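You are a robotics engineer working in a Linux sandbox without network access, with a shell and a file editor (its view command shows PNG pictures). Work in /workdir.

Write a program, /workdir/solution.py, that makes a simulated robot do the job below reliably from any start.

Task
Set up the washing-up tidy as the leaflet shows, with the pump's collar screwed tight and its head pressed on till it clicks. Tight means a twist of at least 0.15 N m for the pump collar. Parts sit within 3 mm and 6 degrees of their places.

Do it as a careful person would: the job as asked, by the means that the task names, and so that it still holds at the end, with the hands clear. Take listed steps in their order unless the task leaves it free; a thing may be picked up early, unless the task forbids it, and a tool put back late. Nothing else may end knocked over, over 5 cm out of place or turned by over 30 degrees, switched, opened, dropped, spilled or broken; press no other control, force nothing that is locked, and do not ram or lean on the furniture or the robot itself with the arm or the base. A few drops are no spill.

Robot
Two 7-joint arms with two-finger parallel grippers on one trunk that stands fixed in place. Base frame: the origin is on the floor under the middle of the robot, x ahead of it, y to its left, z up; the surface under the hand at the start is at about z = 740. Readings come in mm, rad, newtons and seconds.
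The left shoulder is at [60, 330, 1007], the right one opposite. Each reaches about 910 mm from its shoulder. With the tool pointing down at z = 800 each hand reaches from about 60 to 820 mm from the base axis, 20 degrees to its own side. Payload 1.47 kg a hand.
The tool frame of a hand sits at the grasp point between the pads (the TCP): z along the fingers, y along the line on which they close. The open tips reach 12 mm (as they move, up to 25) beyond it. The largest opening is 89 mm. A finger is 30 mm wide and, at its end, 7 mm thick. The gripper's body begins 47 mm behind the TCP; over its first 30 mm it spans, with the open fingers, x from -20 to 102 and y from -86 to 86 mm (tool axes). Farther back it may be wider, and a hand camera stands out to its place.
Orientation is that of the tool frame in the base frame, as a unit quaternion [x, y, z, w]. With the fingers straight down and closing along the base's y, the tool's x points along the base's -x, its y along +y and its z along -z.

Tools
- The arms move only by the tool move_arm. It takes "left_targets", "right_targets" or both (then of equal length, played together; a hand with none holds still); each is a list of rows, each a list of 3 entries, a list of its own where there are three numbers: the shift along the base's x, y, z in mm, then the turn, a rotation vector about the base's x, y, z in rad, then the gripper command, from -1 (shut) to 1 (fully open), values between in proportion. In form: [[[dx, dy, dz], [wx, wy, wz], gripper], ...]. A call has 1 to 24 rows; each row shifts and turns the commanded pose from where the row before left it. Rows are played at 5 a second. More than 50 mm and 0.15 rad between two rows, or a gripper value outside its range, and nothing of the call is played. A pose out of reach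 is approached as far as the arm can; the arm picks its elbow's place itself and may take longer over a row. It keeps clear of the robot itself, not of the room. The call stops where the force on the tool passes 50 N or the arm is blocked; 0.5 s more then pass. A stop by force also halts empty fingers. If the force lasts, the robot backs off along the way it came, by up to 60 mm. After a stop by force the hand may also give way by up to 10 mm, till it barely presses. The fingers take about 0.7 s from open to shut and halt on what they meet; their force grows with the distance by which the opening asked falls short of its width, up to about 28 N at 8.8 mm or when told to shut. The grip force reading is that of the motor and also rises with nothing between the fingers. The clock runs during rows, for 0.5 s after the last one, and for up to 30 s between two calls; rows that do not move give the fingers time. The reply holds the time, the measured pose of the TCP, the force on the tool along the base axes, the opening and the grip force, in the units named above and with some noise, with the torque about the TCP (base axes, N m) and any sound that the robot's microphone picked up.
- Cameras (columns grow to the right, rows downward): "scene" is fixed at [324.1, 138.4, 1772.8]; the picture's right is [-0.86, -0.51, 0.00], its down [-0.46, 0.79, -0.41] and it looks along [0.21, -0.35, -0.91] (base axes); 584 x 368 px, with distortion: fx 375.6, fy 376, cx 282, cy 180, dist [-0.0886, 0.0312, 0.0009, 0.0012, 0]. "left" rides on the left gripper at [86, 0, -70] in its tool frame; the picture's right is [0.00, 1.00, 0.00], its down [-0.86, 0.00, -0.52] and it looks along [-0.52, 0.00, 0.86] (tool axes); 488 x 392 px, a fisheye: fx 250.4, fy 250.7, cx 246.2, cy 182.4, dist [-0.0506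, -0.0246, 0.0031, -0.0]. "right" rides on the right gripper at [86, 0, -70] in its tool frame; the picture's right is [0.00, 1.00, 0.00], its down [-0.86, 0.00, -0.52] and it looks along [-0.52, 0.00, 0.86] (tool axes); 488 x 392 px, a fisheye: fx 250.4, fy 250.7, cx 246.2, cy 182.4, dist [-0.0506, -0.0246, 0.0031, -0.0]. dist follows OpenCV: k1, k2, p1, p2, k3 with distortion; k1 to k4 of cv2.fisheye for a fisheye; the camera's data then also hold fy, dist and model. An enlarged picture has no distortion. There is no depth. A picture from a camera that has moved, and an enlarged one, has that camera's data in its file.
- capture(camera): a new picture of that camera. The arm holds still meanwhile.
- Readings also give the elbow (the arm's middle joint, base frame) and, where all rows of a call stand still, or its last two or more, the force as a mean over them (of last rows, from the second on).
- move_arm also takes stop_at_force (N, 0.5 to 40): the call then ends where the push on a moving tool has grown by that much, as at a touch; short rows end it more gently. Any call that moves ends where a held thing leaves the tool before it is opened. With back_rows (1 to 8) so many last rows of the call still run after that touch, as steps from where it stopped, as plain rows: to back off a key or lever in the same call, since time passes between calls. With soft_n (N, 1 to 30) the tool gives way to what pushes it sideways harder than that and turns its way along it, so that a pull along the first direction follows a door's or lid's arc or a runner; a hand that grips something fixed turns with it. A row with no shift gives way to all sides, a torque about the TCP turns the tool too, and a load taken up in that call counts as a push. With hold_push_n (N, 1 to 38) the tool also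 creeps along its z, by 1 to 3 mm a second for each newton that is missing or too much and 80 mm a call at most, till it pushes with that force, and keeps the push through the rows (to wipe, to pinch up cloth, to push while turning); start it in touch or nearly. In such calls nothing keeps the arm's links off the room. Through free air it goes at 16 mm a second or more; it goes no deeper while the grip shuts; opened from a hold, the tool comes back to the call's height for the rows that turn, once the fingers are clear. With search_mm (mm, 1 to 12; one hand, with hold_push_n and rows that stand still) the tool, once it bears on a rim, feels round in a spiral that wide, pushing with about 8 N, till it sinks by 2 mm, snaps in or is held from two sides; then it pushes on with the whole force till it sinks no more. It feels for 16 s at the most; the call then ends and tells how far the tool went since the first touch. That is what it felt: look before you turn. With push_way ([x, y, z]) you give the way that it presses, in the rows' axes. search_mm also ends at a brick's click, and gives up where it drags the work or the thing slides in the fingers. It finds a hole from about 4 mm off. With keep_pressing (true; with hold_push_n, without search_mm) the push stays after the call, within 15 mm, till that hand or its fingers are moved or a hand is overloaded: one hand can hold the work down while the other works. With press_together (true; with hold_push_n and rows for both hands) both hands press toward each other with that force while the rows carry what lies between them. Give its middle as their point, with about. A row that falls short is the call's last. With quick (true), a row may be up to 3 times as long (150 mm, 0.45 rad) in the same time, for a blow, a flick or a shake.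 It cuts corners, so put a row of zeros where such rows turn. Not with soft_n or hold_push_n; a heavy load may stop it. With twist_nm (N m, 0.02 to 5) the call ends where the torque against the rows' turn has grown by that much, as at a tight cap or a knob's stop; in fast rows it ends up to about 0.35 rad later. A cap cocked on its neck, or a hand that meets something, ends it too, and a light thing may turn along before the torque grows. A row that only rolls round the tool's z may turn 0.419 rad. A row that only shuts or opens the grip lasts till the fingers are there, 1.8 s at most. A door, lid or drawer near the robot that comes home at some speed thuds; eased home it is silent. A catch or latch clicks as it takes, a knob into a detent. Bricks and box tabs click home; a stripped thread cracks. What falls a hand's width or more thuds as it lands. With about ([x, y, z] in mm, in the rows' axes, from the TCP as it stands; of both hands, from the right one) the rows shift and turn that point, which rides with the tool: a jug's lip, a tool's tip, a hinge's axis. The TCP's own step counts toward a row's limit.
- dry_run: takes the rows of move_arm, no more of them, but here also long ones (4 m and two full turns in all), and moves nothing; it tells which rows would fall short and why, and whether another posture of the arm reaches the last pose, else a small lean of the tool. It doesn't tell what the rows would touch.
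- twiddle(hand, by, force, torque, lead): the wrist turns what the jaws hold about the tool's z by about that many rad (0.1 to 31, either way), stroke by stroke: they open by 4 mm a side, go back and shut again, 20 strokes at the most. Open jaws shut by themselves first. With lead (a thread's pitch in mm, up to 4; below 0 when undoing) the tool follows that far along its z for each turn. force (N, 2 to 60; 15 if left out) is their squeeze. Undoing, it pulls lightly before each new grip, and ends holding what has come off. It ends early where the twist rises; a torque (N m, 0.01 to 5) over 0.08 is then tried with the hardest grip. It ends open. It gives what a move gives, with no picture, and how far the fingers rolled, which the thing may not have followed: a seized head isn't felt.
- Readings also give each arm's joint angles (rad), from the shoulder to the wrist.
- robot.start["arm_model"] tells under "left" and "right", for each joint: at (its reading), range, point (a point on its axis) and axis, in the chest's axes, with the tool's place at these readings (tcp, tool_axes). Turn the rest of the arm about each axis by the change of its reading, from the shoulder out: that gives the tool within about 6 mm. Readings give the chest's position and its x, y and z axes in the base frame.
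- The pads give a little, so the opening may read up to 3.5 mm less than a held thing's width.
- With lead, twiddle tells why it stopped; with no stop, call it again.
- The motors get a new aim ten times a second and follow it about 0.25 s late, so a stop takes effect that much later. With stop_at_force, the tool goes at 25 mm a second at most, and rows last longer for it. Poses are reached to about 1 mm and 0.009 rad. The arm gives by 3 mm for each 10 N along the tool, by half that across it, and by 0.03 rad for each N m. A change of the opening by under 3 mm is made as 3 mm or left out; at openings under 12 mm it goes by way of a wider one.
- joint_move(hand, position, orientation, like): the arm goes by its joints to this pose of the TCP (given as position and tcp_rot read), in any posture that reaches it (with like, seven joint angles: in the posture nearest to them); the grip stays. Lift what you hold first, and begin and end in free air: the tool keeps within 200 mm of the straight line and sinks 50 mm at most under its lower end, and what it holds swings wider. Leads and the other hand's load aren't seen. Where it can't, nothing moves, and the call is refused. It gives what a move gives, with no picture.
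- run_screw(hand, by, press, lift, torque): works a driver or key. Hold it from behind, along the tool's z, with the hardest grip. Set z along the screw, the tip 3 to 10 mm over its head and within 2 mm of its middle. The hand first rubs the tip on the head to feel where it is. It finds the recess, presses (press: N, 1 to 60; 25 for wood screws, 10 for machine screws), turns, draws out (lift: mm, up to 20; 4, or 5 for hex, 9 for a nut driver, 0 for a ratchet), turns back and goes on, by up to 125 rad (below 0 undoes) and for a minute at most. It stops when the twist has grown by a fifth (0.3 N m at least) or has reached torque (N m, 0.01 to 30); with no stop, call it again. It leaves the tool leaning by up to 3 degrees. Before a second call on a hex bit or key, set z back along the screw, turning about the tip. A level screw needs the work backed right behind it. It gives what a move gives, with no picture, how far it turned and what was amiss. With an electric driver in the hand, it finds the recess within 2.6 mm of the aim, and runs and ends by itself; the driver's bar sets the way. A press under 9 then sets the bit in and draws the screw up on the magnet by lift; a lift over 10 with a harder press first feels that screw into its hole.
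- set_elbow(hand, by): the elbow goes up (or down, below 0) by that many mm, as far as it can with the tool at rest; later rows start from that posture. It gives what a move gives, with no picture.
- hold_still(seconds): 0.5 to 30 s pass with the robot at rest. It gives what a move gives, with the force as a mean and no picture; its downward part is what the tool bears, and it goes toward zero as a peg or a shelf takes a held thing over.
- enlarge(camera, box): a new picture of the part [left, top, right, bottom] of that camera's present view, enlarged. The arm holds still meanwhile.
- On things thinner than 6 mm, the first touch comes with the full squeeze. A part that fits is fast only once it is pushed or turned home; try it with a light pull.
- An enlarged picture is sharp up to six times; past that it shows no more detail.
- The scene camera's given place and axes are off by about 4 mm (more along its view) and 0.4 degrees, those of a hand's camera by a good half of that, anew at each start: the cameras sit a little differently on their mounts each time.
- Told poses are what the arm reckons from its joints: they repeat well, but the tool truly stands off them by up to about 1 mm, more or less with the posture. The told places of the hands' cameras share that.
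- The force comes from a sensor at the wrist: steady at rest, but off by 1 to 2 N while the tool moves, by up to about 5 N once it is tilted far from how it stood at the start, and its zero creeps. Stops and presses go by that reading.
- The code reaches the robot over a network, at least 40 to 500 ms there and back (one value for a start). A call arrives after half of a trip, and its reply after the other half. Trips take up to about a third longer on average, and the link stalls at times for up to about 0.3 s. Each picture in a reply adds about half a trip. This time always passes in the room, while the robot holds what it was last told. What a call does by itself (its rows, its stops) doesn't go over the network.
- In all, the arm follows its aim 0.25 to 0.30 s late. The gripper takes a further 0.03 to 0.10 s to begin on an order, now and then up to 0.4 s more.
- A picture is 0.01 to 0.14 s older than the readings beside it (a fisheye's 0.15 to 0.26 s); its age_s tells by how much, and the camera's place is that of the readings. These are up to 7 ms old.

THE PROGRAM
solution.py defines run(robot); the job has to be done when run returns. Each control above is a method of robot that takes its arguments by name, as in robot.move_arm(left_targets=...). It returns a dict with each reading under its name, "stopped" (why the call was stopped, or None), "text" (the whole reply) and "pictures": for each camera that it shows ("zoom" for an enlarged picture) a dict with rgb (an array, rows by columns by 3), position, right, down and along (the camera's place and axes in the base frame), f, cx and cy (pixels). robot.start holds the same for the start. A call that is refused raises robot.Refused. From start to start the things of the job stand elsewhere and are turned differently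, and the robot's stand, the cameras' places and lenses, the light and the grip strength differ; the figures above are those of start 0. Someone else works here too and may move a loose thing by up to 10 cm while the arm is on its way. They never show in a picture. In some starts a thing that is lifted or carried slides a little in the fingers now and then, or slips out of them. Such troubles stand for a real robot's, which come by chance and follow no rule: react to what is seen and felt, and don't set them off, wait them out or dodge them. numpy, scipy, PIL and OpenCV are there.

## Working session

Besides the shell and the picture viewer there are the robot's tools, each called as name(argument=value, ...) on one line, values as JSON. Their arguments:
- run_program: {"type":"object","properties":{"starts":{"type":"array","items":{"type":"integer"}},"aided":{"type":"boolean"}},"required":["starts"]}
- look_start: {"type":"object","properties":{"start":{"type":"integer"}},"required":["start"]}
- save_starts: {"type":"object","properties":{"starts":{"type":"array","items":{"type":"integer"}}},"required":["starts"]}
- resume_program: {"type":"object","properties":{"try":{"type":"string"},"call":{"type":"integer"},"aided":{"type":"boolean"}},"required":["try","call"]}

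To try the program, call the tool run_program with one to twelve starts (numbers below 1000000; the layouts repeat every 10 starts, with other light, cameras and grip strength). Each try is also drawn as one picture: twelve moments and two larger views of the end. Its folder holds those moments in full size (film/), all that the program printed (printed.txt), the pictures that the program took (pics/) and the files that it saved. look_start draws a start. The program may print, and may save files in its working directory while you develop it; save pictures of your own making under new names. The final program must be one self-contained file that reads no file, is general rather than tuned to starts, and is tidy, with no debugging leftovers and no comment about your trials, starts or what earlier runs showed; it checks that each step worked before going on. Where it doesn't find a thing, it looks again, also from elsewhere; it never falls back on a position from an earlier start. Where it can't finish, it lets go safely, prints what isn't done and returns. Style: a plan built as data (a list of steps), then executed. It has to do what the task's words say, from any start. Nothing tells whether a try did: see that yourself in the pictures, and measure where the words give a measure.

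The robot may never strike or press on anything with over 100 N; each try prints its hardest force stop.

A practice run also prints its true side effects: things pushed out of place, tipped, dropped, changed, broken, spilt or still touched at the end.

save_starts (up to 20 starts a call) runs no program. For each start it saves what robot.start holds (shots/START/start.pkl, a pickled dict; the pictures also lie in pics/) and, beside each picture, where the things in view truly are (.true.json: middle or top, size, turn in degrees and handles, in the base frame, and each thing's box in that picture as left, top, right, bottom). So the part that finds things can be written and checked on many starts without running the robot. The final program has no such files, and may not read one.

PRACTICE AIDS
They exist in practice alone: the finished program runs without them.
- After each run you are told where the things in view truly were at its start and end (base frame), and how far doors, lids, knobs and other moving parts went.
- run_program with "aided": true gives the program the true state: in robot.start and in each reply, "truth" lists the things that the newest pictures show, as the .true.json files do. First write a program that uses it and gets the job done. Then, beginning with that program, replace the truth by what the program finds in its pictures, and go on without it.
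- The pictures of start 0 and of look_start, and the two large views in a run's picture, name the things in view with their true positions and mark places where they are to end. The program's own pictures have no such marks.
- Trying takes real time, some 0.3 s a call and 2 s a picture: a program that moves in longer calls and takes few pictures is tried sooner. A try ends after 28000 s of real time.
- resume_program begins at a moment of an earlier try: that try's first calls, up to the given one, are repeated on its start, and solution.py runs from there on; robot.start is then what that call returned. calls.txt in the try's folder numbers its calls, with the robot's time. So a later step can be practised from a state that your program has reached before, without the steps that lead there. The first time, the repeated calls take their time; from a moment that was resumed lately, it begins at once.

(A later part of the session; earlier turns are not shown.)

```bash
cd /workdir && cat src/f_room.py src/g_rig.py
```

```text
# ---------------------------------------------------------------- keeping clear, and choosing paths and grips

FAR = 40.0                                  # gaps wider than this are all alike
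BENCH_FRONT = 270.0                         # nothing stands nearer to the robot than this
HOVER = 9.0                                 # a part is lined up this high over the rim of its seat
DETOUR = 6.0                                # the cost of setting a part down to take it anew


class Room:
    """What an arm has to keep clear of: the bench, its walls, the things on it and the other arm."""

    def __init__(self, things, other_arm, floor, walls):
        self.floor, self.walls = floor, walls
        self.points = np.vstack([carry(thing.pose, thing.skin) for thing in things] + [np.zeros((1, 3))])
        self.top = self.points[:, 2].max()
        self.tree = cKDTree(self.points, balanced_tree=False)
        self.other_arm = other_arm[other_arm[:, 3] > 5]
        self.other_tree = cKDTree(self.other_arm[:, :3])

    def clearance(self, balls):
        """The narrowest gap that each set of balls leaves."""
        centres, radii = balls[..., :3], balls[..., 3]
        gaps = np.minimum(centres[..., 2] - np.where(centres[..., 0] > BENCH_FRONT, self.floor, TABLE) - radii, FAR)
        for radius in np.unique(radii[:1]):
            low = (radii == radius) & (centres[..., 2] < self.top + radius + FAR)
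            reach = radius + (FAR if radius > 5 else 12)
            gaps[low] = np.minimum(gaps[low], self.tree.query(centres[low], eps=0.05, distance_upper_bound=reach)[0] - radius)
        big = radii > 5
        to_walls = np.minimum(self.walls[0] - centres[big][:, 0], centres[big][:, 1] - self.walls[1]) - radii[big]
        gaps[big] = np.minimum(gaps[big], np.minimum(to_walls, self.to_other_arm(balls[big]) - 15))
        return gaps.min(axis=-1)

    def to_other_arm(self, balls):
        apart, nearest = self.other_tree.query(balls[..., :3])
        return apart - self.other_arm[nearest, 3] - balls[..., 3]

    def in_sight(self, eyes, points):
        """For each eye, the share of the points that it sees."""
        rays = eyes[:, None] - points
        steps = points[:, None] + unit(rays)[:, :, None] * np.arange(10, 200, 6)[:, None]
        blocked = (self.tree.query(steps, distance_upper_bound=4)[0] < 4).any(axis=2)
        return 1 - (blocked | [screened(eye, points, self.other_arm) for eye in eyes]).mean(axis=1)

    def rise(self, thing, pose):
        """How far the thing has to be lifted to come free of its neighbours."""
        heights = np.arange(25, 150, 10)
        gaps = self.clearance(moved_balls(shifted(pose, np.outer(heights, Z)), thing.balls))
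        return heights[np.argmax(np.minimum(gaps, 8) - heights / 40)]


def find_route(arm, room, goal):
    """Postures that lead the arm to `goal` through free air, or None."""
    def escapes(joints):
        tool = arm.tools(joints[None])[0]
        reached, valid = arm.solve(np.array([backed(tool, 70), shifted(tool, 70 * Z), shifted(backed(tool, 60), 110 * Z)]), joints)
        drawn_in = joints + 0.55 * (PARKED - joints) * [0, 1, 0, 1, 0, 0, 0]
        return [joints, *reached[valid], drawn_in]

    @lru_cache(None)
    def cost(a, b):
        if a == b:
            return 0.0
        count = int(np.abs(np.subtract(b, a)) @ [36, 36, 24, 24, 14, 14, 7]) + 3
        gaps = room.clearance(arm.balls(np.linspace(a, b, count)))
        steps = np.arange(count)
        wanted = np.minimum(gaps[0] + 3 * steps if a == tuple(arm.joints) else FAR,
                            gaps[-1] + 3 * steps[::-1] if b == tuple(goal) else FAR)
        if (gaps < np.minimum(wanted - 4, 12)).any() or gaps[1:].min() < min(1.0, gaps[0] - 1):
            return np.inf
        return 1 + count / 60 + (np.maximum(np.minimum(wanted, 30) - gaps, 0) ** 2).sum() / 300

    routes = [[arm.joints, goal]]
    if cost(tuple(arm.joints), tuple(goal)) > 2.5:
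        routes = [[arm.joints, leave, *between, come, goal] for leave, come in itertools.product(escapes(arm.joints), escapes(goal))
                  for between in ([], [np.hstack([PARKED[:6], (leave[6] + come[6]) / 2])] if leave is not arm.joints else [])]
    totals = [sum(cost(tuple(a), tuple(b)) for a, b in zip(route, route[1:])) for route in routes]
    route = routes[int(np.argmin(totals))]
    return [b for a, b in zip(route, route[1:]) if b is not a] if np.isfinite(min(totals)) else None


def gap_for(width):
    """The opening with which the fingers go over a thing."""
    return min(round(width + 11), 88)


def rate_grips(arm, room, poses, grips, rise):
    """The cost of reaching in to each grip at each pose and of rising from there; inf where it can't be done."""
    tools = poses @ grips['tool']
    costs = np.full(len(tools), np.inf)
    for width in np.unique(grips['width']):
        wide, shut = hand_balls(gap_for(width)), hand_balls(round(width))
        live = np.flatnonzero((grips['width'] == width) & (tools[:, 2, 2] < 0.1))
        live = live[(carry(tools[live], shut[:, :3])[..., 2] - shut[:, 3]).min(axis=1) > TABLE + 1]
        if not len(live):
            continue
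        at, away, above = tools[live], backed(tools[live], grips['stand_off'][live]), shifted(tools[live], rise * Z)
        joints, valid = arm.solve(at)
        ends = [arm.solve(end, joints) for end in (away, above)]
        for end_joints, end_valid in ends:
            valid &= end_valid & (np.abs(end_joints - joints).max(axis=1) < 0.9)
        gaps = np.where(valid, FAR, -FAR)
        sweeps = [(wide, at), (shut, at), (wide, (2 * at + away) / 3), (wide, (at + 2 * away) / 3), (wide, away),
                  (shut, (2 * at + above) / 3), (shut, (at + 2 * above) / 3), (shut, above)]
        for balls, stations in sweeps:
            free = gaps > 0.8
            gaps[free] = np.minimum(gaps[free], room.clearance(moved_balls(stations[free], balls)))
        for posture in (joints, ends[0][0]) if (gaps > 0.8).any() else ():
            free = gaps > 0.8
            gaps[free] = np.minimum(gaps[free], room.clearance(arm.limb_balls(posture[free])))
        awkward = np.max([strain(posture) for posture in (joints, ends[0][0], ends[1][0])], axis=0)
        lean = angle_between(at[:, :3, 2], -Z) / (35 * DEG)
        costs[live] = np.where(gaps > 0.8, lean ** 2 + awkward + (np.maximum(7 - gaps, 0) / 3.5) ** 2, np.inf)
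    return costs


def best_turns(arm, room, thing, poses, grips, rise):
    """For each pose and grip: the least cost over the thing's equal sides, and the pose, so turned, that has it."""
    variants = np.broadcast_to(np.array(poses)[:, None, None] @ spins(thing.sides), (len(poses), len(grips), thing.sides, 4, 4))
    each = np.broadcast_to(grips[None, :, None], variants.shape[:3])
    costs = rate_grips(arm, room, variants.reshape(-1, 4, 4), each.ravel(), rise).reshape(variants.shape[:3])
    return costs.min(axis=2), np.take_along_axis(variants, costs.argmin(axis=2)[..., None, None, None], axis=2)[:, :, 0]


def rate_seating(arm, room, thing, seat, grips):
    """For each grip: the cost of seating the thing with it, and the thing's pose then."""
    (costs,), (ends,) = best_turns(arm, room, thing, [seat.pose], grips, seat.depth + HOVER + 15)
    lean = angle_between(grips['tool'][:, :3, 2], -Z) / (35 * DEG)
    return np.where(grips['flaw'] < SHAKY, costs + seat.from_above * lean ** 2, np.inf), ends


def stopovers(room, thing, board):
    """Poses on free spots of the board in which the thing lies nearly as upright as now, or more so."""
    spots = carry(board.pose, [(x, y, 10) for x in range(-230, 231, 20) for y in range(-90, 91, 20)])
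    taken = room.points[room.points[:, 2] > spots[0, 2] + 3, :2]
    freedom = np.minimum(cKDTree(taken).query(spots[:, :2])[0], 110) - length(spots - thing.middle) / 20
    best = spots[np.argmax(freedom)]
    second = spots[np.argmax(np.where(length(spots - best) > 200, freedom, -np.inf))]
    return [pose_of(spot) @ spin @ rest for spot in (best, second) for rest in thing.rests
            if thing.pose[2, 2] - 0.75 < rest[2, 2] < thing.pose[2, 2] + 1.5
            for spin in spins(8 if abs(rest[2, 2]) < 0.9 else max(8 // thing.sides, 1))]


@dataclass
class Move:
    """How to take a thing and where to put it."""
    cost: float
    arm: Arm
    grip: np.void
    start: np.ndarray   # the thing's pose now, turned so that the grip suits
    end: np.ndarray
    final: bool         # whether `end` is its seat


def plan_move(rooms, seat, board):
    """The best move of a thing to its seat, or else to a stopover from where it gets there; None if there is none."""
    thing = seat.part
    holder = next((arm for arm in rooms if arm.held is thing), None)
    moves, takes, puts = [], {}, {}
    for arm, room in rooms.items():
        if holder is None:
            grips = thing.grips
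            (costs,), (starts,) = best_turns(arm, room, thing, [thing.pose], grips, room.rise(thing, thing.pose))
            costs = costs + grips['flaw']
        elif arm is holder:
            grips, costs, starts = thing.grip(inv(arm.hold), arm.grip['width'], arm.grip['flaw']), np.zeros(1), thing.pose[None]
        else:
            continue
        best = [i for i in np.argsort(costs)[:40] if np.isfinite(costs[i])]
        if best:
            takes[arm] = grips, costs, starts = grips[best], costs[best], starts[best]
            more, ends = rate_seating(arm, room, thing, seat, grips)
            moves += [Move(costs[i] + more[i], arm, grips[i], starts[i], ends[i], True) for i in range(len(best))]
    if takes and min(move.cost for move in moves) > DETOUR + 4:
        places = stopovers(next(iter(rooms.values())), thing, board)
        onward = np.array([30 + 10 * (1 - place[2, 2]) for place in places])
        for arm, room in rooms.items():
            costs = rate_seating(arm, room, thing, seat, thing.grips)[0] + thing.grips['flaw']
            best = np.argsort(costs)[:16]
            onward = np.minimum(onward, (best_turns(arm, room, thing, places, thing.grips[best], 25)[0] + costs[best]).min(axis=1))
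        for arm, (grips, costs, starts) in takes.items():
            more, ends = best_turns(arm, rooms[arm], thing, places, grips[:16], 25)
            totals = DETOUR + costs[:16] + more + onward[:, None]
            k, i = np.unravel_index(np.argmin(totals), totals.shape)
            moves.append(Move(totals[k, i], arm, grips[i], starts[i], ends[k, i], False))
    return min((move for move in moves if np.isfinite(move.cost)), key=lambda move: move.cost, default=None)


def plan_view(arm, room, screens, points, unlike, distances, steepness):
    """Postures, the best first, from which the arm's camera sees the points well, from another side than the eyes in `unlike`."""
    middle = points.mean(axis=0)
    ways = np.array([rot(turn * Z) @ rot(-slope * DEG * Y) @ X for slope in (28, 42, 56, 70, 82) for turn in np.arange(16) * np.pi / 8])
    eyes = np.vstack([middle + distance * ways for distance in distances])
    aims = unit(middle - eyes)
    level = unit(np.cross(aims, Z))
    cameras = pose_of(eyes, np.stack([level, np.cross(aims, level), aims], axis=2))[:, None] @ spins(8) @ turned(-10 * DEG * X)
    joints, valid = arm.solve(cameras.reshape(-1, 4, 4) @ inv(CAMERA))
    joints, eyes, valid = np.vstack([joints, arm.joints]), np.vstack([eyes, (arm.tool @ CAMERA)[:3, 3]]), np.append(valid, True)
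    merits = 8 * (1 - screens.in_sight(eyes, points)) + length(eyes - middle) / 200 + (unit(eyes - middle)[:, 2] - steepness) ** 2 * 12
    for eye in unlike:
        merits += (np.maximum(60 * DEG - angle_between(eyes - middle, eye - middle), 0) / (22 * DEG)) ** 2
    seen = carry(inv(arm.tool @ CAMERA), points)
    valid[-1] = (angle_between(seen, unit((0, -0.3, 1))) < 30 * DEG).all()
    costs = np.append(merits[:-1].repeat(8) + 0.8, merits[-1]) + strain(joints) + np.abs(joints - arm.joints).max(axis=1) / 4
    best = [i for i in np.argsort(np.where(valid, costs, np.inf))[:150] if valid[i]]
    costs = costs[best] + (np.maximum(FAR - room.clearance(arm.balls(joints[best])), 0) / 6) ** 2
    return [joints[best[i]] for i in np.argsort(costs)[:4] if costs[i] < 30]


# ---------------------------------------------------------------- moving and looking

UNSEEN = TABLE + 235                # till the bench has been looked over, things are taken to stand this high
WALLS = np.array([420, -595])       # the bench's back and side wall, from the tray's middle


class Setback(Exception):
    """Something didn't go as meant; the step is taken up anew."""


class Refusal(Setback):
    """The robot refused a call."""


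class Rig:
    """The robot with its arms, and what is known of the things on the bench."""

    def __init__(self, robot):
        self.robot, self.things = robot, make_things()
        self.seats = make_seats(self.things)
        self.arms = [Arm(hand, robot.start) for hand in ('left', 'right')]
        self.floor = UNSEEN     # the hands stay above this
        self.settled = True
        self.clicks = 0         # how many have been heard

    @contextmanager
    def keeping_above(self, floor):
        self.floor = floor
        try:
            yield
        finally:
            self.floor = TABLE if self.things.leaflet.pose is not None else UNSEEN

    def other(self, arm):
        return self.arms[arm is self.arms[0]]

    def placed(self, *but):
        """The things whose poses are known, but for these."""
        lost = [rider for thing in vars(self.things).values() if thing.pose is None for rider in thing.stack]
        return [thing for thing in vars(self.things).values() if thing not in lost and thing not in but]

    def homes(self, thing):
        """For each seat or holder of a thing, the poses in which it may be there."""
        return [seat.likely_poses for seat in vars(self.seats).values()
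                if seat.part is thing and seat.base in self.placed() and seat.frame in self.placed()]

    def room(self, arm, *but, parked=False):
        """The arm's surroundings without its load and the things named, if need be with the other arm taken as parked."""
        other = self.other(arm)
        balls = other.balls((PARKED if parked else other.joints)[None])[0]
        return Room(self.placed(arm.held, *but), balls, self.floor, self.walls(arm))

    def walls(self, arm):
        """Where the walls are; till the tray shows that, the arm goes no farther out than it has to."""
        if self.things.tray.pose is not None:
            return WALLS + self.things.tray.pose[:2, 3]
        limbs = arm.limb_balls(arm.joints[None])[0]
        return 950, min(-520, (limbs[:, 1] - limbs[:, 3]).min() - FAR)

    def call(self, control, **arguments):
        """Runs a control that gives readings, and tells why it was stopped, if it was."""
        try:
            reply = getattr(self.robot, control)(**arguments)
        except self.robot.Refused as refusal:
            log('   refused', control, refusal)  # dev
            raise Refusal(f'{control} was refused: {refusal}') from refusal
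        watch_reply(self, control, arguments, reply)  # dev
        self.settled = control == 'hold_still'
        self.clicks += any(word in reply['text'].partition('heard:')[2] for word in ('snap', 'click'))
        for arm in self.arms:
            arm.read(reply)
        for arm in self.arms:
            if arm.held and arm.opening < 2:
                thing, arm.held = arm.held, None
                thing.lose()
                raise Setback(f'the {thing.name} slipped out of the fingers')
        return reply['stopped']

    def play(self, arm, rows, **options):
        """Plays (shift, turn) rows with the gripper as it is told to be."""
        rows = [[list(map(float, shift)), list(map(float, turn)), arm.order] for shift, turn in rows]
        for first in range(0, len(rows), 24):
            stopped = self.call('move_arm', **{f'{arm.hand}_targets': rows[first:first + 24]}, **options)
            if stopped:
                return stopped
        return None

    def slide(self, arm, target, step=20.0, **options):
        """Moves the tool along a straight line, by `step` mm a row."""
        twist = twist_between(arm.tool, target, np.zeros(3))
        count = int(max(length(twist[:3]) / step, length(twist[3:]) / 0.08)) + 1
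        return self.play(arm, [(twist[:3] / count, twist[3:] / count)] * count, **options)

    def open_to(self, arm, opening):
        arm.held, arm.order = None, float(np.clip(opening / 44 - 1, -1, 1))
        self.play(arm, [(np.zeros(3), np.zeros(3))])

    def take_posture(self, arm, joints, tool=None, halvings=2):
        tool = arm.tools(joints[None])[0] if tool is None else tool
        try:
            stopped = self.call('joint_move', hand=arm.hand, position=tool[:3, 3].tolist(), like=joints.tolist(),
                                orientation=Rotation.from_matrix(tool[:3, :3]).as_quat().tolist())
        except Refusal:
            if not halvings:
                raise
            self.take_posture(arm, (arm.joints + joints) / 2, halvings=halvings - 1)
            return self.take_posture(arm, joints, tool, halvings - 1)
        if np.abs(arm.joints - joints).max() > 0.25: log('   posture', np.round(joints, 2), 'got', arm.joints)  # dev
        if stopped:
            raise Setback(f'the {arm.hand} arm was stopped on its way: {stopped}')

    def follow(self, arm, route, tool=None):
        for joints in route[:-1]:
            self.take_posture(arm, joints)
        self.take_posture(arm, route[-1], tool)

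    def park(self, arm):
        if np.abs(arm.joints - PARKED)[:6].max() > 0.1:
            route = find_route(arm, self.room(arm), np.append(PARKED[:6], np.clip(arm.joints[6], -2.5, 2.5)))
            if route is None:
                raise Setback(f'the {arm.hand} arm has no free way back')
            self.follow(arm, route)

    def travel(self, arm, tool, work):
        """Brings the tool through free air to a pose from which it can slide on to the pose `work`."""
        at_work, _ = arm.solve(work[None])
        (joints,), _ = arm.solve(tool[None], at_work)
        if self.room(arm).to_other_arm(arm.balls(np.vstack([at_work, np.linspace(arm.joints, joints, 12)]))).min() < 60:
            self.park(self.other(arm))
        route = find_route(arm, self.room(arm), joints)
        if route is None:
            self.park(self.other(arm))
            route = find_route(arm, self.room(arm), joints)
        if route is None:
            raise Setback(f'the {arm.hand} arm has no free way there')
        self.follow(arm, route, tool)

    def snap(self, arm, points):
        """An enlarged picture of these points from where the camera is, or None if it doesn't face them."""
        lens, local = arm.lens, carry(inv(arm.tool @ CAMERA), points)
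        angle = angle_between(local, Z)
        bent = angle * (1 + sum(k * angle ** (2 * i + 2) for i, k in enumerate(lens['dist'])))
        pixels = unit(local[:, :2]) * (lens['f'] * bent)[:, None] + (lens['cx'], lens['cy'])
        centre, half = (pixels.min(axis=0) + pixels.max(axis=0)) / 2, np.clip(np.ptp(pixels, axis=0).max() / 2, 30, 150)
        size = np.array(lens['rgb'].shape[1::-1])
        if (centre < 0).any() or (centre > size).any():
            return None
        centre = np.clip(centre, half + 1, size - half - 1)
        if not self.settled:
            self.call('hold_still', seconds=0.5)
        reply = self.robot.enlarge(camera=arm.hand, box=[int(v) for v in (*(centre - half), *(centre + half))])
        balls = np.vstack([each.balls(each.joints[None], loaded=False)[0] for each in self.arms])
        return View(reply['pictures']['zoom'], arm, balls)

    def watch(self, arm, points, unlike=(), but=(), distances=(270, 370, 470), steepness=0.72):
        """Brings the camera to where it sees the points well, and tells whether it got there."""
        room = self.room(arm)
        for joints in plan_view(arm, room, self.room(arm, *but), points, unlike, distances, steepness):
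            if np.array_equal(joints, arm.joints):
                return True
            route = find_route(arm, room, joints)
            if route:
                self.follow(arm, route)
                return True
        return False
```

```bash
cd /workdir && cat src/h_sight.py src/j_job.py
```

```text
# ---------------------------------------------------------------- finding and measuring the things

TALLEST = TABLE + 170                           # no part stands higher
AREA = np.array([(-270, -560), (400, 500)])     # where parts may lie, from the tray's middle
TILES = [(-70, -280), (220, -280), (220, 0), (-70, 0), (-70, 290), (220, 290)]


def corners(thing, margin, pose=None):
    """The corners of the box round a thing."""
    box = zip(thing.mesh.points.min(axis=0) - margin, thing.mesh.points.max(axis=0) + margin)
    return carry(thing.pose if pose is None else pose, list(itertools.product(*box)))


def landmarks(thing, pose=None):
    return carry(thing.pose if pose is None else pose, thing.balls[5::10, :3])


def patch(centre, half):
    """Points spread over a square of the bench."""
    return np.array([(centre[0] + a, centre[1] + b, TABLE + 20) for a, b in itertools.product((-half, 0, half), repeat=2)])


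def nearer_arm(rig, point):
    return min(rig.arms, key=lambda arm: abs(arm.pivots[0, 1] - point[1]))


def two_views(rig, points, frame, but, worker=None):
    """Pictures of `frame` by both cameras, from different sides; a worker's camera stays where it is."""
    if worker is None:
        worker = nearer_arm(rig, points.mean(axis=0))
        if length((rig.other(worker).tool[:3, 3] - points.mean(axis=0))[:2]) < 150:
            rig.park(rig.other(worker))
        rig.watch(worker, points, but=but)
    rig.watch(rig.other(worker), points, [(worker.tool @ CAMERA)[:3, 3]], but)
    views = [view for view in (rig.snap(rig.other(worker), frame), rig.snap(worker, frame)) if view]
    if not views:
        raise Setback('neither camera faces the work')
    return views


def identify(rig, thing, pose, worker=None):
    """Takes a close look at where a thing is thought to lie; if it is there or near by, it takes the pose seen."""
    views = two_views(rig, landmarks(thing, pose), corners(thing, 22, pose), thing.stack, worker)
    search = Search(thing, views, rig.placed(thing))
    rivals = search.candidates(carry(pose, thing.mesh.middle)[:2] + [[-30], [30]], rig.homes(thing), 2400)
    guess = search.best([pose] + rivals[:4])
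    if guess:
        thing.move_to(guess.pose)
    return guess is not None


def look_over(rig, centre, earlier):
    """Pictures a square of the bench from above, from another side than the earlier pictures of it."""
    arm = nearer_arm(rig, centre)
    if abs(rig.other(arm).tool[1, 3] - centre[1]) < 330:
        rig.park(rig.other(arm))
    rig.watch(arm, patch(centre, 80), [view.eye for view in earlier], [rig.things.tray], (400, 470), 0.95)
    return [view for view in [rig.snap(arm, patch(centre, 165))] if view]


def seek(rig, things):
    """Looks for lost things: first round where they last were, then all over the bench, then from other sides."""
    middle = (rig.things.tray.last if rig.things.tray.pose is None else rig.things.tray.pose)[:2, 3]
    nearby = [tuple(carry(thing.last, thing.mesh.middle)[:2]) for thing in things if thing.last is not None]
    tiles, pictures = [tuple(middle + tile) for tile in TILES], {}
    for arm in rig.arms:
        rig.park(arm)
    with rig.keeping_above(TALLEST):
        for centres in filter(None, [2 * nearby, tiles, tiles, tiles]):
            for centre in centres:
                pictures[centre] = pictures.get(centre, []) + look_over(rig, centre, pictures.get(centre, []))
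            views = sum(pictures.values(), [])
            for thing in (thing for thing in things if thing.pose is None and views):
                poses = Search(thing, views, rig.placed()).candidates(middle + AREA, rig.homes(thing))
                log('  seek', thing.name, [(carry(p, thing.mesh.middle).round().tolist(), round(MERITS[id(p)], 2)) for p in poses[:3]])  # dev
                for _ in range(2):
                    if not poses or identify(rig, thing, poses[0]):
                        break
                    tried = carry(poses[0], thing.mesh.middle)
                    poses = [pose for pose in poses if length(carry(pose, thing.mesh.middle) - tried) > 25]
            if all(thing.pose is not None for thing in things):
                return


def need(rig, *things):
    """Makes sure that the poses of these things are known."""
    for thing in things:
        if thing.pose is None:
            seek(rig, [thing])
        if thing.pose is None:
            raise Setback(f'the {thing.name} is not to be found')


def overview(rig):
    """Finds the board, the tray and the leaflet in wide pictures from high up."""
    fixtures, views = (rig.things.board, rig.things.tray, rig.things.leaflet), []
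    for _ in range(3):
        for arm in rig.arms:
            centre = (640, 0.35 * arm.pivots[0, 1])
            rig.park(rig.other(arm))
            rig.watch(arm, patch(centre, 100), [view.eye for view in views if view.arm is arm], (), (520, 600), 0.9)
            views += [view for view in [rig.snap(arm, patch(centre, 330))] if view]
            arm.white = np.median([view.rgb[::4, ::4] for view in views if view.arm is arm], axis=(0, 1, 2))
        for thing in (thing for thing in fixtures if thing.pose is None):
            search = Search(thing, views, rig.placed())
            guess = search.best(search.candidates(BENCH, count=30000)[:4])
            thing.pose = guess and guess.pose
        if all(thing.pose is not None for thing in fixtures):
            return
    raise Setback('the board, the tray and the leaflet are not all in sight')


def calibrate(rig):
    """Finds how the cameras sit on their mounts, from pictures of the tray from six sides."""
    tray, views = rig.things.tray, []
    for _, arm in itertools.product(range(3), rig.arms):
        rig.park(rig.other(arm))
        rig.watch(arm, landmarks(tray), [view.eye for view in views if view.arm is arm], [tray], (280, 340))
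        views += [view for view in [rig.snap(arm, corners(tray, 12))] if view]
    guess, = fit([Guess(tray, tray.pose, LEVEL * [1, 1, 0.3, 1, 1, 1])], views, [], WIDE + FINE, True, 500)
    show(guess, views, [])  # dev
    for arm in rig.arms: log('   mount', np.round(twist_between(np.eye(4), arm.mount, np.zeros(3)) * [1, 1, 1, 57.3, 57.3, 57.3], 2))  # dev
    if guess.score < SURE:
        tray.lose()
        raise Setback('the tray is not where it seemed to be')
    tray.pose = guess.pose


def survey(rig):
    things = rig.things
    with rig.keeping_above(UNSEEN):
        overview(rig)
    with rig.keeping_above(TALLEST):
        calibrate(rig)
    seek(rig, [things.barrel, things.rail, things.flask, things.cradle, things.brush, things.dish, things.head, things.collar])


def measure(rig, guesses, views):
    """Fits the guesses to the views together. Things that fit take their new poses; the others are given back."""
    others = [(thing.mesh, thing.pose) for thing in rig.placed(*(guess.thing for guess in guesses))]
    fit(guesses, views, others, WIDE + FINE)
    for guess in guesses: show(guess, views, others + [g.body for g in guesses if g is not guess], guess.score < SURE)  # dev
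    for guess in reversed(guesses):
        if guess.score > SURE:
            guess.thing.move_to(guess.pose)
    for arm in rig.arms:
        if arm.held:
            arm.hold = inv(arm.tool) @ arm.held.pose
    return [guess.thing for guess in guesses if guess.score <= SURE]


def guess_hold(rig, arm, views):
    """A first guess at the pose of what is held, which may have slid or swung between the pads."""
    thing, others = arm.held, [(other.mesh, other.pose) for other in rig.placed(arm.held)]
    best, = fit([Guess(thing, thing.pose, LOOSE)], views, others, WIDE + FINE[:2])
    if best.score < 0.6:
        starts = [twisted(thing.pose, np.hstack([-sag * Z, swing * DEG * arm.tool[:3, 1]]), arm.tool[:3, 3])
                  for sag in (0, 8) for swing in (-36, -18, 0, 18, 36)]
        rivals = [fit([Guess(thing, start, LOOSE)], views, others, WIDE + FINE[:2])[0] for start in starts]
        best = max(rivals + [best], key=lambda guess: guess.score * (1.1 if guess is best else 1))
    return Guess(thing, best.pose, LOOSE)


def seat_views(rig, seat, worker=None):
    """Two pictures of a part and the rim of its seat."""
    rim = carry(seat.pose, list(itertools.product((-25, 25), (-25, 25), (seat.depth - 15, seat.depth))))
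    points = np.vstack([landmarks(seat.part)[::2], rim[1::2] + 8 * Z])
    return two_views(rig, points, np.vstack([corners(seat.part, 10), rim]), seat.part.stack, worker)


def inspect(rig, seat, worker=None):
    """Measures a part against its seat and tells whether it sits there."""
    part, base = seat.part, seat.base
    unseen = measure(rig, [Guess(part, part.pose, LOOSE), Guess(base, base.pose, LEVEL)], seat_views(rig, seat, worker))
    for thing in unseen:
        thing.lose()
    if unseen:
        raise Setback(f'the {unseen[0].name} is not seen in its place')
    log('   seated miss', np.round(seat.miss * [1, 1, 1, 57.3, 57.3, 57.3], 1), seat.holds)  # dev
    base.riders = [rider for rider in base.riders if rider is not part] + [part] * bool(seat.holds)
    return seat.holds


# ---------------------------------------------------------------- handling the parts

TIGHT = 0.23        # the twist to which the collar is screwed, in N m
PITCH = 3.0         # of its thread


def come_near(rig, arm, at, grip):
    """Brings the hand, opened for a grip, to where it can slide in to the pose `at`."""
    rig.open_to(arm, gap_for(grip['width']))
    rig.travel(arm, backed(at, grip['stand_off']), at)


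def close_on(rig, arm, thing, at, grip):
    """Slides the fingers round a thing, shuts them and checks that they hold it."""
    blocked = rig.slide(arm, backed(at, grip['stand_off'] - 12), 5, stop_at_force=6)
    if not blocked and rig.slide(arm, at, 4, stop_at_force=5):
        rig.slide(arm, backed(arm.tool, 1.5))
    blocked = length((arm.tool - at)[:3, 3]) > 4.5
    if not blocked:
        rig.open_to(arm, 0)
    log('   gripped', arm.opening, 'of', grip['width'], 'off', np.round(twist_between(at, arm.tool, np.zeros(3))[:3], 1), 'force', arm.force)  # dev
    if blocked or abs(arm.opening - grip['width'] + 1) > 3.5:
        let_go(rig, arm, grip)
        thing.lose()
        raise Setback(f'the fingers missed the {thing.name}')


def let_go(rig, arm, grip):
    rig.open_to(arm, gap_for(grip['width']))
    rig.slide(arm, backed(arm.tool, grip['stand_off']), 5, stop_at_force=12)


def pick_up(rig, thing, move):
    """Takes a last look at a thing, lifts it and measures how it lies in the fingers; False if it is not as planned."""
    arm, grip, thing.pose = move.arm, move.grip, move.start
    come_near(rig, arm, move.start @ grip['tool'], grip)
    if not identify(rig, thing, move.start, arm):
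        thing.lose()
        raise Setback(f'the {thing.name} is not where it was')
    change = twist_between(move.start, thing.pose, thing.mesh.middle)
    if length(change[:3]) > 5 or length(change[3:]) > 9 * DEG:
        log('   changed', np.round(change, 2))  # dev
        return False
    close_on(rig, arm, thing, thing.pose @ grip['tool'], grip)
    rise = rig.room(arm, thing).rise(thing, thing.pose)
    arm.held, arm.hold, arm.grip, arm.source = thing, inv(arm.tool) @ thing.pose, grip, arm.tool
    if rig.slide(arm, shifted(arm.tool, rise * Z), 5, stop_at_force=12):
        release_at(rig, arm, arm.source)
        thing.lose()
        raise Setback(f'the {thing.name} does not come free')
    views = two_views(rig, landmarks(thing), corners(thing, 18), [thing], arm)
    if measure(rig, [guess_hold(rig, arm, views)], views):
        raise Setback(f'the {thing.name} is not seen in the fingers')
    return True


def lower(rig, arm, at, height):
    """Lowers the tool to `at`, gently from that height on, till its load bears; tells how far above `at` that was."""
    for above, step, force in ((height, 4, 6), (3, 3, 6), (-8, 1, 4)):
        if arm.tool[2, 3] > at[2, 3] + above and rig.slide(arm, shifted(at, above * Z), step, stop_at_force=force):
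            break
    log('   bears at', np.round(twist_between(at, arm.tool, np.zeros(3)) * [1, 1, 1, 57.3, 57.3, 57.3], 1), 'force', arm.force)  # dev
    return arm.tool[2, 3] - at[2, 3]


def release_at(rig, arm, at):
    lower(rig, arm, at, 10)
    let_go(rig, arm, arm.grip)


def set_down(rig, arm, at):
    """Carries the load to where the tool has the pose `at`, and leaves it there."""
    rig.travel(arm, shifted(at, rig.room(arm).rise(arm.held, at @ arm.hold) * Z), at)
    release_at(rig, arm, at)


def line_up(rig, arm, seat):
    """Holds the load just over its seat, lined up by sight, and gives the tool's pose that seats it."""
    for _ in range(4):
        views = seat_views(rig, seat, arm)
        unseen = measure(rig, [guess_hold(rig, arm, views), Guess(seat.base, seat.base.pose, LEVEL)], views)
        if seat.base in unseen:
            seat.base.lose()
        if unseen:
            raise Setback(f'the {unseen[0].name} is not seen where it should be')
        miss, at = seat.miss, seat.nearest @ inv(arm.hold)
        log('   miss', np.round(miss * [1, 1, 1, 57.3, 57.3, 57.3], 1))  # dev
        rig.slide(arm, shifted(at, (seat.depth + HOVER) * Z), 5, stop_at_force=6)
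        if length(miss[:2]) < 3 and length(miss[3:]) < 3 * DEG:
            return at
    raise Setback(f'the {seat.part.name} does not stay in line')


def push_down(rig, arm, depth, most):
    """Presses straight down in small steps till a click, that depth or that many newtons; then eases off."""
    touch, unloaded, clicks = arm.tool, arm.force, rig.clicks
    for _ in range(14):
        sunk = touch[2, 3] - arm.tool[2, 3]
        if rig.clicks > clicks or sunk > depth or arm.force[2] - unloaded[2] > most:
            break
        rig.slide(arm, shifted(touch, -(sunk + 3) * Z), 1.5)
        log('   push', np.round((arm.tool - touch)[:3, 3], 1), arm.force - unloaded, rig.clicks)  # dev
    for _ in range(4):
        if arm.force[2] - unloaded[2] > 3:
            rig.slide(arm, shifted(arm.tool, (arm.force - unloaded) * (0.25, 0.25, 0.55)), 3)
            log('   ease', np.round((arm.tool - touch)[:3, 3], 1), arm.force - unloaded)  # dev


def put_in(rig, seat, move):
    """Carries the load to its seat and lowers it in; where it stands on the rim, it is lined up anew."""
    arm, hover = move.arm, (seat.depth + HOVER) * Z
    at = move.end @ inv(arm.hold)
    rig.travel(arm, shifted(at, hover + 15 * Z), at)
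    for attempt in range(3):
        rig.slide(arm, shifted(at, hover), 5, stop_at_force=6)
        at = line_up(rig, arm, seat)
        at = meddle(at, seat, attempt)  # dev
        short = lower(rig, arm, at, seat.depth + 2.5)
        if short > seat.loose + 4 and attempt:
            rig.play(arm, [(np.zeros(3), np.zeros(3))], search_mm=4, hold_push_n=8, push_way=[0, 0, -1])
            short = arm.tool[2, 3] - at[2, 3]
            log('   searched', np.round((arm.tool - at)[:3, 3], 1), arm.force)  # dev
        if short < seat.loose + 4:
            if seat.push:
                push_down(rig, arm, short + 2, seat.push)
            return let_go(rig, arm, move.grip)
        rig.slide(arm, shifted(arm.tool, hover - short * Z), 5, stop_at_force=12)
    raise Setback(f'the {seat.part.name} does not go in')


def next_move(rig, seat):
    move = plan_move({arm: rig.room(arm, seat.part, parked=True) for arm in rig.arms}, seat, rig.things.board)
    if move is None:
        raise Setback(f'there is no way to move the {seat.part.name}')
    log('  move', seat.part.name, describe(move))  # dev
    return move


def fit_part(rig, seat):
    """Brings a part to its seat, if need be by way of the board, and sees that it sits."""
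    need(rig, seat.frame, seat.base, seat.part)
    if length(seat.miss[:3]) < 15 and inspect(rig, seat):
        return
    for _ in range(5):
        if not pick_up(rig, seat.part, next_move(rig, seat)):
            continue
        move = next_move(rig, seat)
        if not move.final:
            set_down(rig, move.arm, move.end @ inv(move.arm.hold))
            continue
        put_in(rig, seat, move)
        if inspect(rig, seat, move.arm):
            return
    raise Setback(f'the {seat.part.name} does not get to its place')


def come_over(rig, seat, grips):
    """Brings a hand straight over a part on the pump's axis; gives the arm, the grip and the pose to slide down to."""
    def upright():
        return pose_of(seat.part.middle, seat.nearest[:3, :3] @ facing) @ pose_of(-seat.part.mesh.middle)

    facing = rot(-seat.miss[5] * Z)
    rated = [(best_turns(arm, rig.room(arm, seat.part, parked=True), seat.part, [upright()], grips, 25), arm) for arm in rig.arms]
    ((costs,), (poses,)), arm = min(rated, key=lambda pair: pair[0][0].min())
    if not np.isfinite(costs.min()):
        raise Setback(f'no hand gets over the {seat.part.name}')
    grip, pose = grips[np.argmin(costs)], poses[np.argmin(costs)]
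    come_near(rig, arm, pose @ grip['tool'], grip)
    if not inspect(rig, seat, arm):
        raise Setback(f'the {seat.part.name} has come off')
    return arm, grip, shifted(pose, seat.part.middle - carry(pose, seat.part.mesh.middle)) @ grip['tool']


def top_grips(thing):
    return thing.grips[(thing.grips['flaw'] == 0) & (thing.grips['tool'][:, 2, 2] < -0.999)]


def screw_on(rig, seat):
    """Puts the collar on the flask's neck and turns it till the twist rises."""
    if seat.part not in seat.base.riders or seat.part.pose is None or seat.base.pose is None:
        fit_part(rig, seat)
    arm, grip, at = come_over(rig, seat, top_grips(seat.part))
    close_on(rig, arm, seat.part, at, grip)
    stopped = rig.call('twiddle', hand=arm.hand, by=22, force=20, torque=TIGHT, lead=PITCH)
    seat.part.pose = shifted(seat.part.pose, (arm.tool[2, 3] - at[2, 3]) * Z)
    let_go(rig, arm, grip)
    if not inspect(rig, seat, arm) or 'torque' not in (stopped or '') or seat.miss[2] < -3:
        raise Setback(f'the {seat.part.name} is not tight yet')


def press_on(rig, seat):
    """Puts the head on the pump's stem; unless it has clicked by then, the finger tips press it home."""
    clicks = rig.clicks
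    fit_part(rig, seat)
    if rig.clicks == clicks or seat.miss[2] < -3:
        top = pose_of((seat.part.mesh.points[:, 2].max() + tip_length(0)) * Z, UPSIDE_DOWN)
        arm, grip, at = come_over(rig, seat, np.concatenate([seat.part.grip(spin @ top, 0) for spin in spins(ROUND)]))
        rig.open_to(arm, 0)
        lower(rig, arm, at, 6)
        push_down(rig, arm, seat.loose + 4, 36)
        rig.slide(arm, shifted(at, 25 * Z))
        if not inspect(rig, seat, arm) or seat.miss[2] < -3:
            raise Setback(f'the {seat.part.name} is not home yet')


def turn_true(rig, seat):
    """Turns the head on its stem till the spout points as the leaflet shows."""
    need(rig, seat.frame, seat.base, seat.part)
    for _ in range(3):
        if abs(seat.miss[5]) < 3.5 * DEG:
            return
        arm, grip, at = come_over(rig, seat, top_grips(seat.part))
        close_on(rig, arm, seat.part, at, grip)
        turn = np.hstack([np.zeros(5), seat.miss[5]])
        rig.slide(arm, twisted(arm.tool, turn, arm.tool[:3, 3]))
        seat.part.pose = twisted(seat.part.pose, turn, arm.tool[:3, 3])
        let_go(rig, arm, grip)
        inspect(rig, seat, arm)
    raise Setback(f'the {seat.part.name} does not stay turned')


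def look_all_over(rig, *seats):
    """Looks at the finished tidy, and sees to any part that no longer sits."""
    tray = rig.things.tray
    need(rig, tray, *(seat.part for seat in seats))
    points = np.vstack([landmarks(seat.part)[::6] for seat in seats])
    views = two_views(rig, points, np.vstack([corners(thing, 5) for thing in tray.stack]), tray.stack)
    unseen = measure(rig, [Guess(thing, thing.pose, LEVEL) for thing in [seat.part for seat in reversed(seats)] + [tray]], views)
    for seat in seats:
        log('   final', seat.part.name, np.round(seat.miss * [1, 1, 1, 57.3, 57.3, 57.3], 1), seat.holds, seat.part in unseen)  # dev
    for seat in [seat for seat in seats if seat.part in unseen or not seat.holds]:
        fit_part(rig, seat)


def draw_back(rig):
    for arm in rig.arms:
        rig.park(arm)


def clear_hands(rig):
    """Puts back what is held, or at least down, and draws the hands away from the bench."""
    for arm in sorted(rig.arms, key=lambda arm: arm.held is not None):
        thing = arm.held
        with suppress(Setback):
            if arm.tool[2, 3] < TALLEST + 40:
                rig.slide(arm, shifted(arm.tool, (rig.room(arm).rise(thing, thing.pose) if thing else 50) * Z), 5, stop_at_force=8)
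            if thing:
                set_down(rig, arm, arm.source)
        with suppress(Setback):
            if arm.held:
                release_at(rig, arm, shifted(arm.tool, (TABLE - carry(thing.pose, thing.feet)[:, 2].min()) * Z))
            rig.park(arm)
        if thing:
            thing.lose()


# ---------------------------------------------------------------- the plan

TRIES = 6


@dataclass
class Step:
    title: str
    action: callable
    seats: tuple = ()


def make_plan(seats):
    return [Step('find the tray and the parts', survey),
            Step('set the sponge cradle into the middle pocket', fit_part, (seats.cradle,)),
            Step('set the brush dish into the round pocket', fit_part, (seats.dish,)),
            Step('stand the brush in its dish', fit_part, (seats.brush,)),
            Step('stand the flask in the square pocket', fit_part, (seats.flask,)),
            Step('hang the pump barrel in the flask', fit_part, (seats.barrel,)),
            Step('screw the collar on tight', screw_on, (seats.collar,)),
            Step('press the pump head on till it clicks', press_on, (seats.head,)),
            Step('point the spout at the cradle', turn_true, (seats.head,)),
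            Step('stand the cloth rail in its holes', fit_part, (seats.rail,)),
            Step('check that all still sits', look_all_over, (seats.cradle, seats.dish, seats.brush, seats.flask, seats.head, seats.rail)),
            Step('draw the hands back', draw_back)]


def perform(rig, step):
    """Carries out a step, beginning it anew after a setback; tells whether it was done."""
    for _ in range(TRIES):
        try:
            step.action(rig, *step.seats)
            return True
        except Setback as setback:
            print(f'{step.title}: {setback}')
            clear_hands(rig)
    return False


def run(robot):
    robot = Counted(robot)  # dev
    rig = Rig(robot)
    rig = maybe_resumed(rig)  # dev
    plan = make_plan(rig.seats)
    for done, step in enumerate(plan):
        if skip_step(rig, done, step): continue  # dev
        if not perform(rig, step):
            print('Not done:', '; '.join(step.title for step in plan[done:]))
            verdict(rig)  # dev
            return
    print('The washing-up tidy is set up.')
    verdict(rig)  # dev
```

```bash
cd /workdir && cat dev/hooks.py dev/build.py dev/load.py dev/offline.py dev/t_search.py dev/mont.py; ls runs
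```

```text
# ======================================================== development only
import pickle, time, re, os, traceback
from PIL import Image
np.set_printoptions(suppress=True, linewidth=200, precision=2)
SHOWN, MERITS, NOTED, LAST = [], {}, [], {}
_LOG = []
def log(*a):
    if not _LOG: _LOG.append(open('log.txt', 'w') if not os.getcwd().rstrip('/') == '/workdir' else __import__('sys').stdout)
    print(*a, file=_LOG[0], flush=True)
_print = print
def print(*a, **k):
    if 'file' not in k and _LOG and _LOG[0].name == 'log.txt': log('>>>', *a)
    _print(*a, **k)
def describe(m):
    a, b = m.start @ m.grip['tool'], m.end @ m.grip['tool']
    f = lambda t: 'tilt %.0f az %.0f cam %.0f' % (angle_between(t[:3, 2], -Z) / DEG, heading(t[:3, 2]) / DEG, heading(t[:3, 0]) / DEG)
    return '%s cost %.1f w %.0f flaw %.1f final %s | %s -> %s at %s up %s' % (m.arm.hand, m.cost, m.grip['width'], m.grip['flaw'], m.final, f(a), f(b), np.round(m.end[:3, 3]), np.round(m.end[:3, 2], 1))
def overlay(v, mesh, pose, others):
    im = np.clip(v.rgb * 1.3, 0, 255).astype('u1').copy()
    for u in v.project(carry(pose, v.outline(mesh, pose, 300, others)[0]))[0]:
        cv2.circle(im, (int(round(u[0])), int(round(u[1]))), 1, (255, 0, 255), -1)
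    up = -v.pose[2, :2]
    k = int(round(np.arctan2(up[0], up[1]) / (np.pi / 2))) % 4
    return np.ascontiguousarray(np.rot90(im, -k))
def note(search, g):
    NOTED.append('t%.0f s%.2f g%.0f c%.2f' % (angle_between(g.pose[:3, 2], Z) / DEG, g.score, g.gain, search.rate(g.pose[None], 2.0)[1][0]))
def show(g, views, others, bad=False):
    n = len(SHOWN); SHOWN.append(g.thing.name)
    log('   [%d]%s %s mid %s tilt %.1f yaw %.1f score %.2f %s share %s moved %.1f' % (n, ' BAD' * bool(bad), g.thing.name, np.round(g.middle, 1), angle_between(g.pose[:3, 2], Z) / DEG, heading(g.pose[:3, 0]) / DEG, g.score, g.scores, g.shares,
        length(g.middle - g.thing.middle) if g.thing.pose is not None else -1), '{%s}' % ' | '.join(NOTED) if len(NOTED) > 1 or (bad and NOTED) else '')
    NOTED.clear()
    if views and _LOG[0].name == 'log.txt':
        os.makedirs('fits', exist_ok=True)
        Image.fromarray(np.hstack([cv2.resize(overlay(v, *g.body, others), (488, 488)) for v in views[:6]])).save('fits/%03d.jpg' % n, quality=88)
        pickle.dump(dict(name=g.thing.name, pose=g.pose, views=[v.raw for v in views], poses={k: t.pose for k, t in vars(LAST['rig'].things).items()}, mounts={a.hand: a.mount for a in LAST['rig'].arms}, whites={a.hand: a.white for a in LAST['rig'].arms}), open('fits/%03d.pkl' % n, 'wb'))
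_V0 = View.__init__
def _vinit(s, p, a, b):
    _V0(s, p, a, b); s.raw = dict(hand=a.hand, pic={k: v for k, v in p.items() if k != 'rgb'}, png=cv2.imencode('.png', p['rgb'])[1], balls=b.astype('f4'))
View.__init__ = _vinit
NAMES = {'tidy tray': 'tray', 'tidy parts board': 'board', 'sponge cradle': 'cradle', 'brush dish': 'dish', 'palm brush': 'brush', 'square flask': 'flask', 'pump barrel': 'barrel', 'pump collar': 'collar', 'pump head': 'head', 'cloth rail': 'rail'}
def watch_reply(rig, control, arguments, reply):
    LAST['t'] = reply.get('t'); LAST['rig'] = rig
    heard = reply['text'].partition('heard:')[2].split('\n')[0]
    stop = reply['stopped'] or ''
    if heard or (stop and not ('as much as was asked' in stop and arguments.get('stop_at_force', 0) <= 4)) or control == 'twiddle' or 'search_mm' in arguments:
        extra = [l for l in reply['text'].split('\n') if re.match('fingers|strokes|search|felt', l)]
        log('   ! call %d t %.0f' % (rig.robot.n, reply['t']), control, arguments.get('stop_at_force', ''), stop[:150], 'HEARD' * bool(heard), heard, *extra)
        if 'search_mm' in arguments: log(reply['text'].split('\n')[-3:])
class Counted:
    def __init__(s, robot): s.r, s.n, s.start, s.Refused = robot, 0, robot.start, robot.Refused
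    def __getattr__(s, name):
        f = getattr(s.r, name)
        def g(**k):
            r = f(**k); s.n += 1
            return r
        return g
RESUME = None
def skip_step(rig, k, step):
    if RESUME and k < RESUME['step']: return True
    st = {'poses': {n: t.pose for n, t in vars(rig.things).items()}, 'lasts': {n: t.last for n, t in vars(rig.things).items()}, 'riders': {n: [r.name for r in t.riders] for n, t in vars(rig.things).items()},
          'mounts': [a.mount for a in rig.arms], 'whites': [a.white for a in rig.arms], 'orders': [a.order for a in rig.arms], 'joints': [a.joints for a in rig.arms], 'call': rig.robot.n, 'step': k,
          'start': {n: v for n, v in rig.robot.start.items() if n != 'pictures'}, 'lens': {a.hand: {**a.lens, 'rgb': np.zeros(a.lens['rgb'].shape[:2] + (0,))} for a in rig.arms}}
    pickle.dump(st, open('state%d.pkl' % k, 'wb')); log('STEP', k, step.title, 'call', rig.robot.n, 't', LAST.get('t'), 'cpu %.0f' % time.process_time())
def restore(robot, st):
    robot.start = {**st['start'], 'pictures': st['lens']}; robot.n = st['call']
    rig = Rig(robot); by = {t.name: t for t in vars(rig.things).values()}
    for n, p in st['poses'].items():
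        t = getattr(rig.things, n); t.pose, t.last, t.riders = p, st['lasts'][n], [by[r] for r in st['riders'][n]]
    for a, m, o, w, j in zip(rig.arms, st['mounts'], st['orders'], st['whites'], st['joints']): a.mount, a.order, a.white, a.joints = m, o, w, j; a.tool = a.tools(j[None])[0]
    rig.floor = TABLE; LAST['rig'] = rig
    return rig
def maybe_resumed(rig):
    log('start')
    if not RESUME: return rig
    rig = restore(rig.robot, RESUME); rig.call('hold_still', seconds=0.5)
    return rig
def meddle(at, seat, attempt): return at
def verdict(rig): log('END call', rig.robot.n, 't', LAST.get('t'), 'cpu %.0f' % time.process_time())
import sys, glob, re, pickle
final = '--final' in sys.argv
text = ''.join(open(f).read() for f in sorted(glob.glob('/workdir/src/*.py')))
if final:
    text = ''.join(l for l in text.splitlines(True) if not l.rstrip().endswith('# dev'))
else:
    text += open('/workdir/dev/hooks.py').read()
    for f in sys.argv[1:]:
        if f.endswith('.pkl'):
            text += 'RESUME = pickle.loads(%r)\n' % open(f, 'rb').read(); print('resume at call', pickle.load(open(f, 'rb'))['call'])
        else: text += open(f).read()
open('/workdir/solution.py', 'w').write(text)
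compile(text, 'solution.py', 'exec'); print(len(text.splitlines()), 'lines')
import sys, glob, os
text = ''.join(open(f).read() for f in sorted(glob.glob('/workdir/src/*.py'))) + open('/workdir/dev/hooks.py').read()
open('/tmp/_sol.py','w').write(text)
exec(compile(text, '/tmp/_sol.py', 'exec'))
class FakeRobot:
    Refused = RuntimeError
    def __init__(s, n): s.start = pickle.load(open(f'/workdir/shots/{n}/start.pkl', 'rb'))
exec(open('/workdir/dev/load.py').read())
def load(n):
    f=sorted(glob.glob(f'/workdir/runs/01[4-9]_start{n}/data.pkl'))[-1]
    D,T=pickle.load(open(f,'rb'))
    rig=Rig(FakeRobot(n))
    arms={a.hand:a for a in rig.arms}
    V={}
    for d in D:
        v=View(d['pic'],arms[d['hand']],d['balls'].astype(float)); V.setdefault(d['tag'],[]).append(v)
        if d['tag']=='wide': v.arm.white=np.median(v.rgb,axis=(0,1))
    T={NAMES[k]:np.array(t['centre']) for k,t in T.items() if k in NAMES}
    return rig,V,T
STARTS=[0,1,2,3,4,6,7,8,9,10,12,17,18]
exec(open('/workdir/dev/offline.py').read())
starts=[int(a) for a in sys.argv[1:]] or STARTS
P=pickle.load(open('/workdir/dev/poses.pkl','rb'))
for n in starts:
    rig,V,T=load(n); th=rig.things; seats=rig.seats; out=[]
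    for name in ('board','tray','leaflet','barrel','rail','flask','cradle','brush','dish','head','collar'):
        t=getattr(th,name); views=V['wide'] if name in('tray','board','leaflet') else V['tile0']
        if name=='barrel':
            for a,m in zip(rig.arms,P[n]['mounts']): a.mount=m
            for v in views: v.pose=v.told@v.arm.mount
        t0=time.time(); others=rig.placed(t); true=P[n]['poses'][name]
        area=BENCH if not t.pinches else th.tray.pose[:2,3]+np.array([(-270,-560),(400,500)])
        c=Search(t,views,others).candidates(area,rig.homes(t),12000 if t.pinches else 30000)
        d=[length(carry(p,t.mesh.middle)-carry(true,t.mesh.middle)) for p in c]; m=[MERITS[id(p)] for p in c]
        good=[i for i in range(len(c)) if d[i]<(20 if t.pinches else 30)]; bad=[i for i in range(len(c)) if i not in good]
        out.append('%s%s %s %.2f/%.2f a%.0f %.0fs'%('' if good[:1]==[0] else '**',name,good[:1],m[good[0]] if good else 0,m[bad[0]] if bad else 0,t.apart(c[good[0]],true) if good else -1,time.time()-t0))
        t.pose=true
    print(n,' | '.join(out),flush=True)
import sys, numpy as np
from PIL import Image, ImageDraw
# usage: mont.py out cols scale files...
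out,cols,scale=sys.argv[1],int(sys.argv[2]),float(sys.argv[3])
ims=[Image.open(f).convert('RGB') for f in sys.argv[4:]]
ims=[i.resize((int(i.width*scale),int(i.height*scale)),Image.LANCZOS) for i in ims]
w=max(i.width for i in ims);h=max(i.height for i in ims)
M=Image.new('RGB',(cols*w,((len(ims)+cols-1)//cols)*h))
for k,i in enumerate(ims):
    ImageDraw.Draw(i).text((2,2),sys.argv[4+k].split('/')[-1][:-4],fill=(255,255,0))
    M.paste(i,(k%cols*w,k//cols*h))
M.save(out)
002_start0
003_start1
004_start1
006_start0
006_start2
006_start8
007_start1
008_start1
009_start1
010_start1
011_start1
012_start1
013_start0
013_start4
014_start0
014_start4
015_start1
015_start10
015_start12
015_start17
015_start18
015_start2
015_start3
015_start5
015_start6
015_start7
015_start8
015_start9
```

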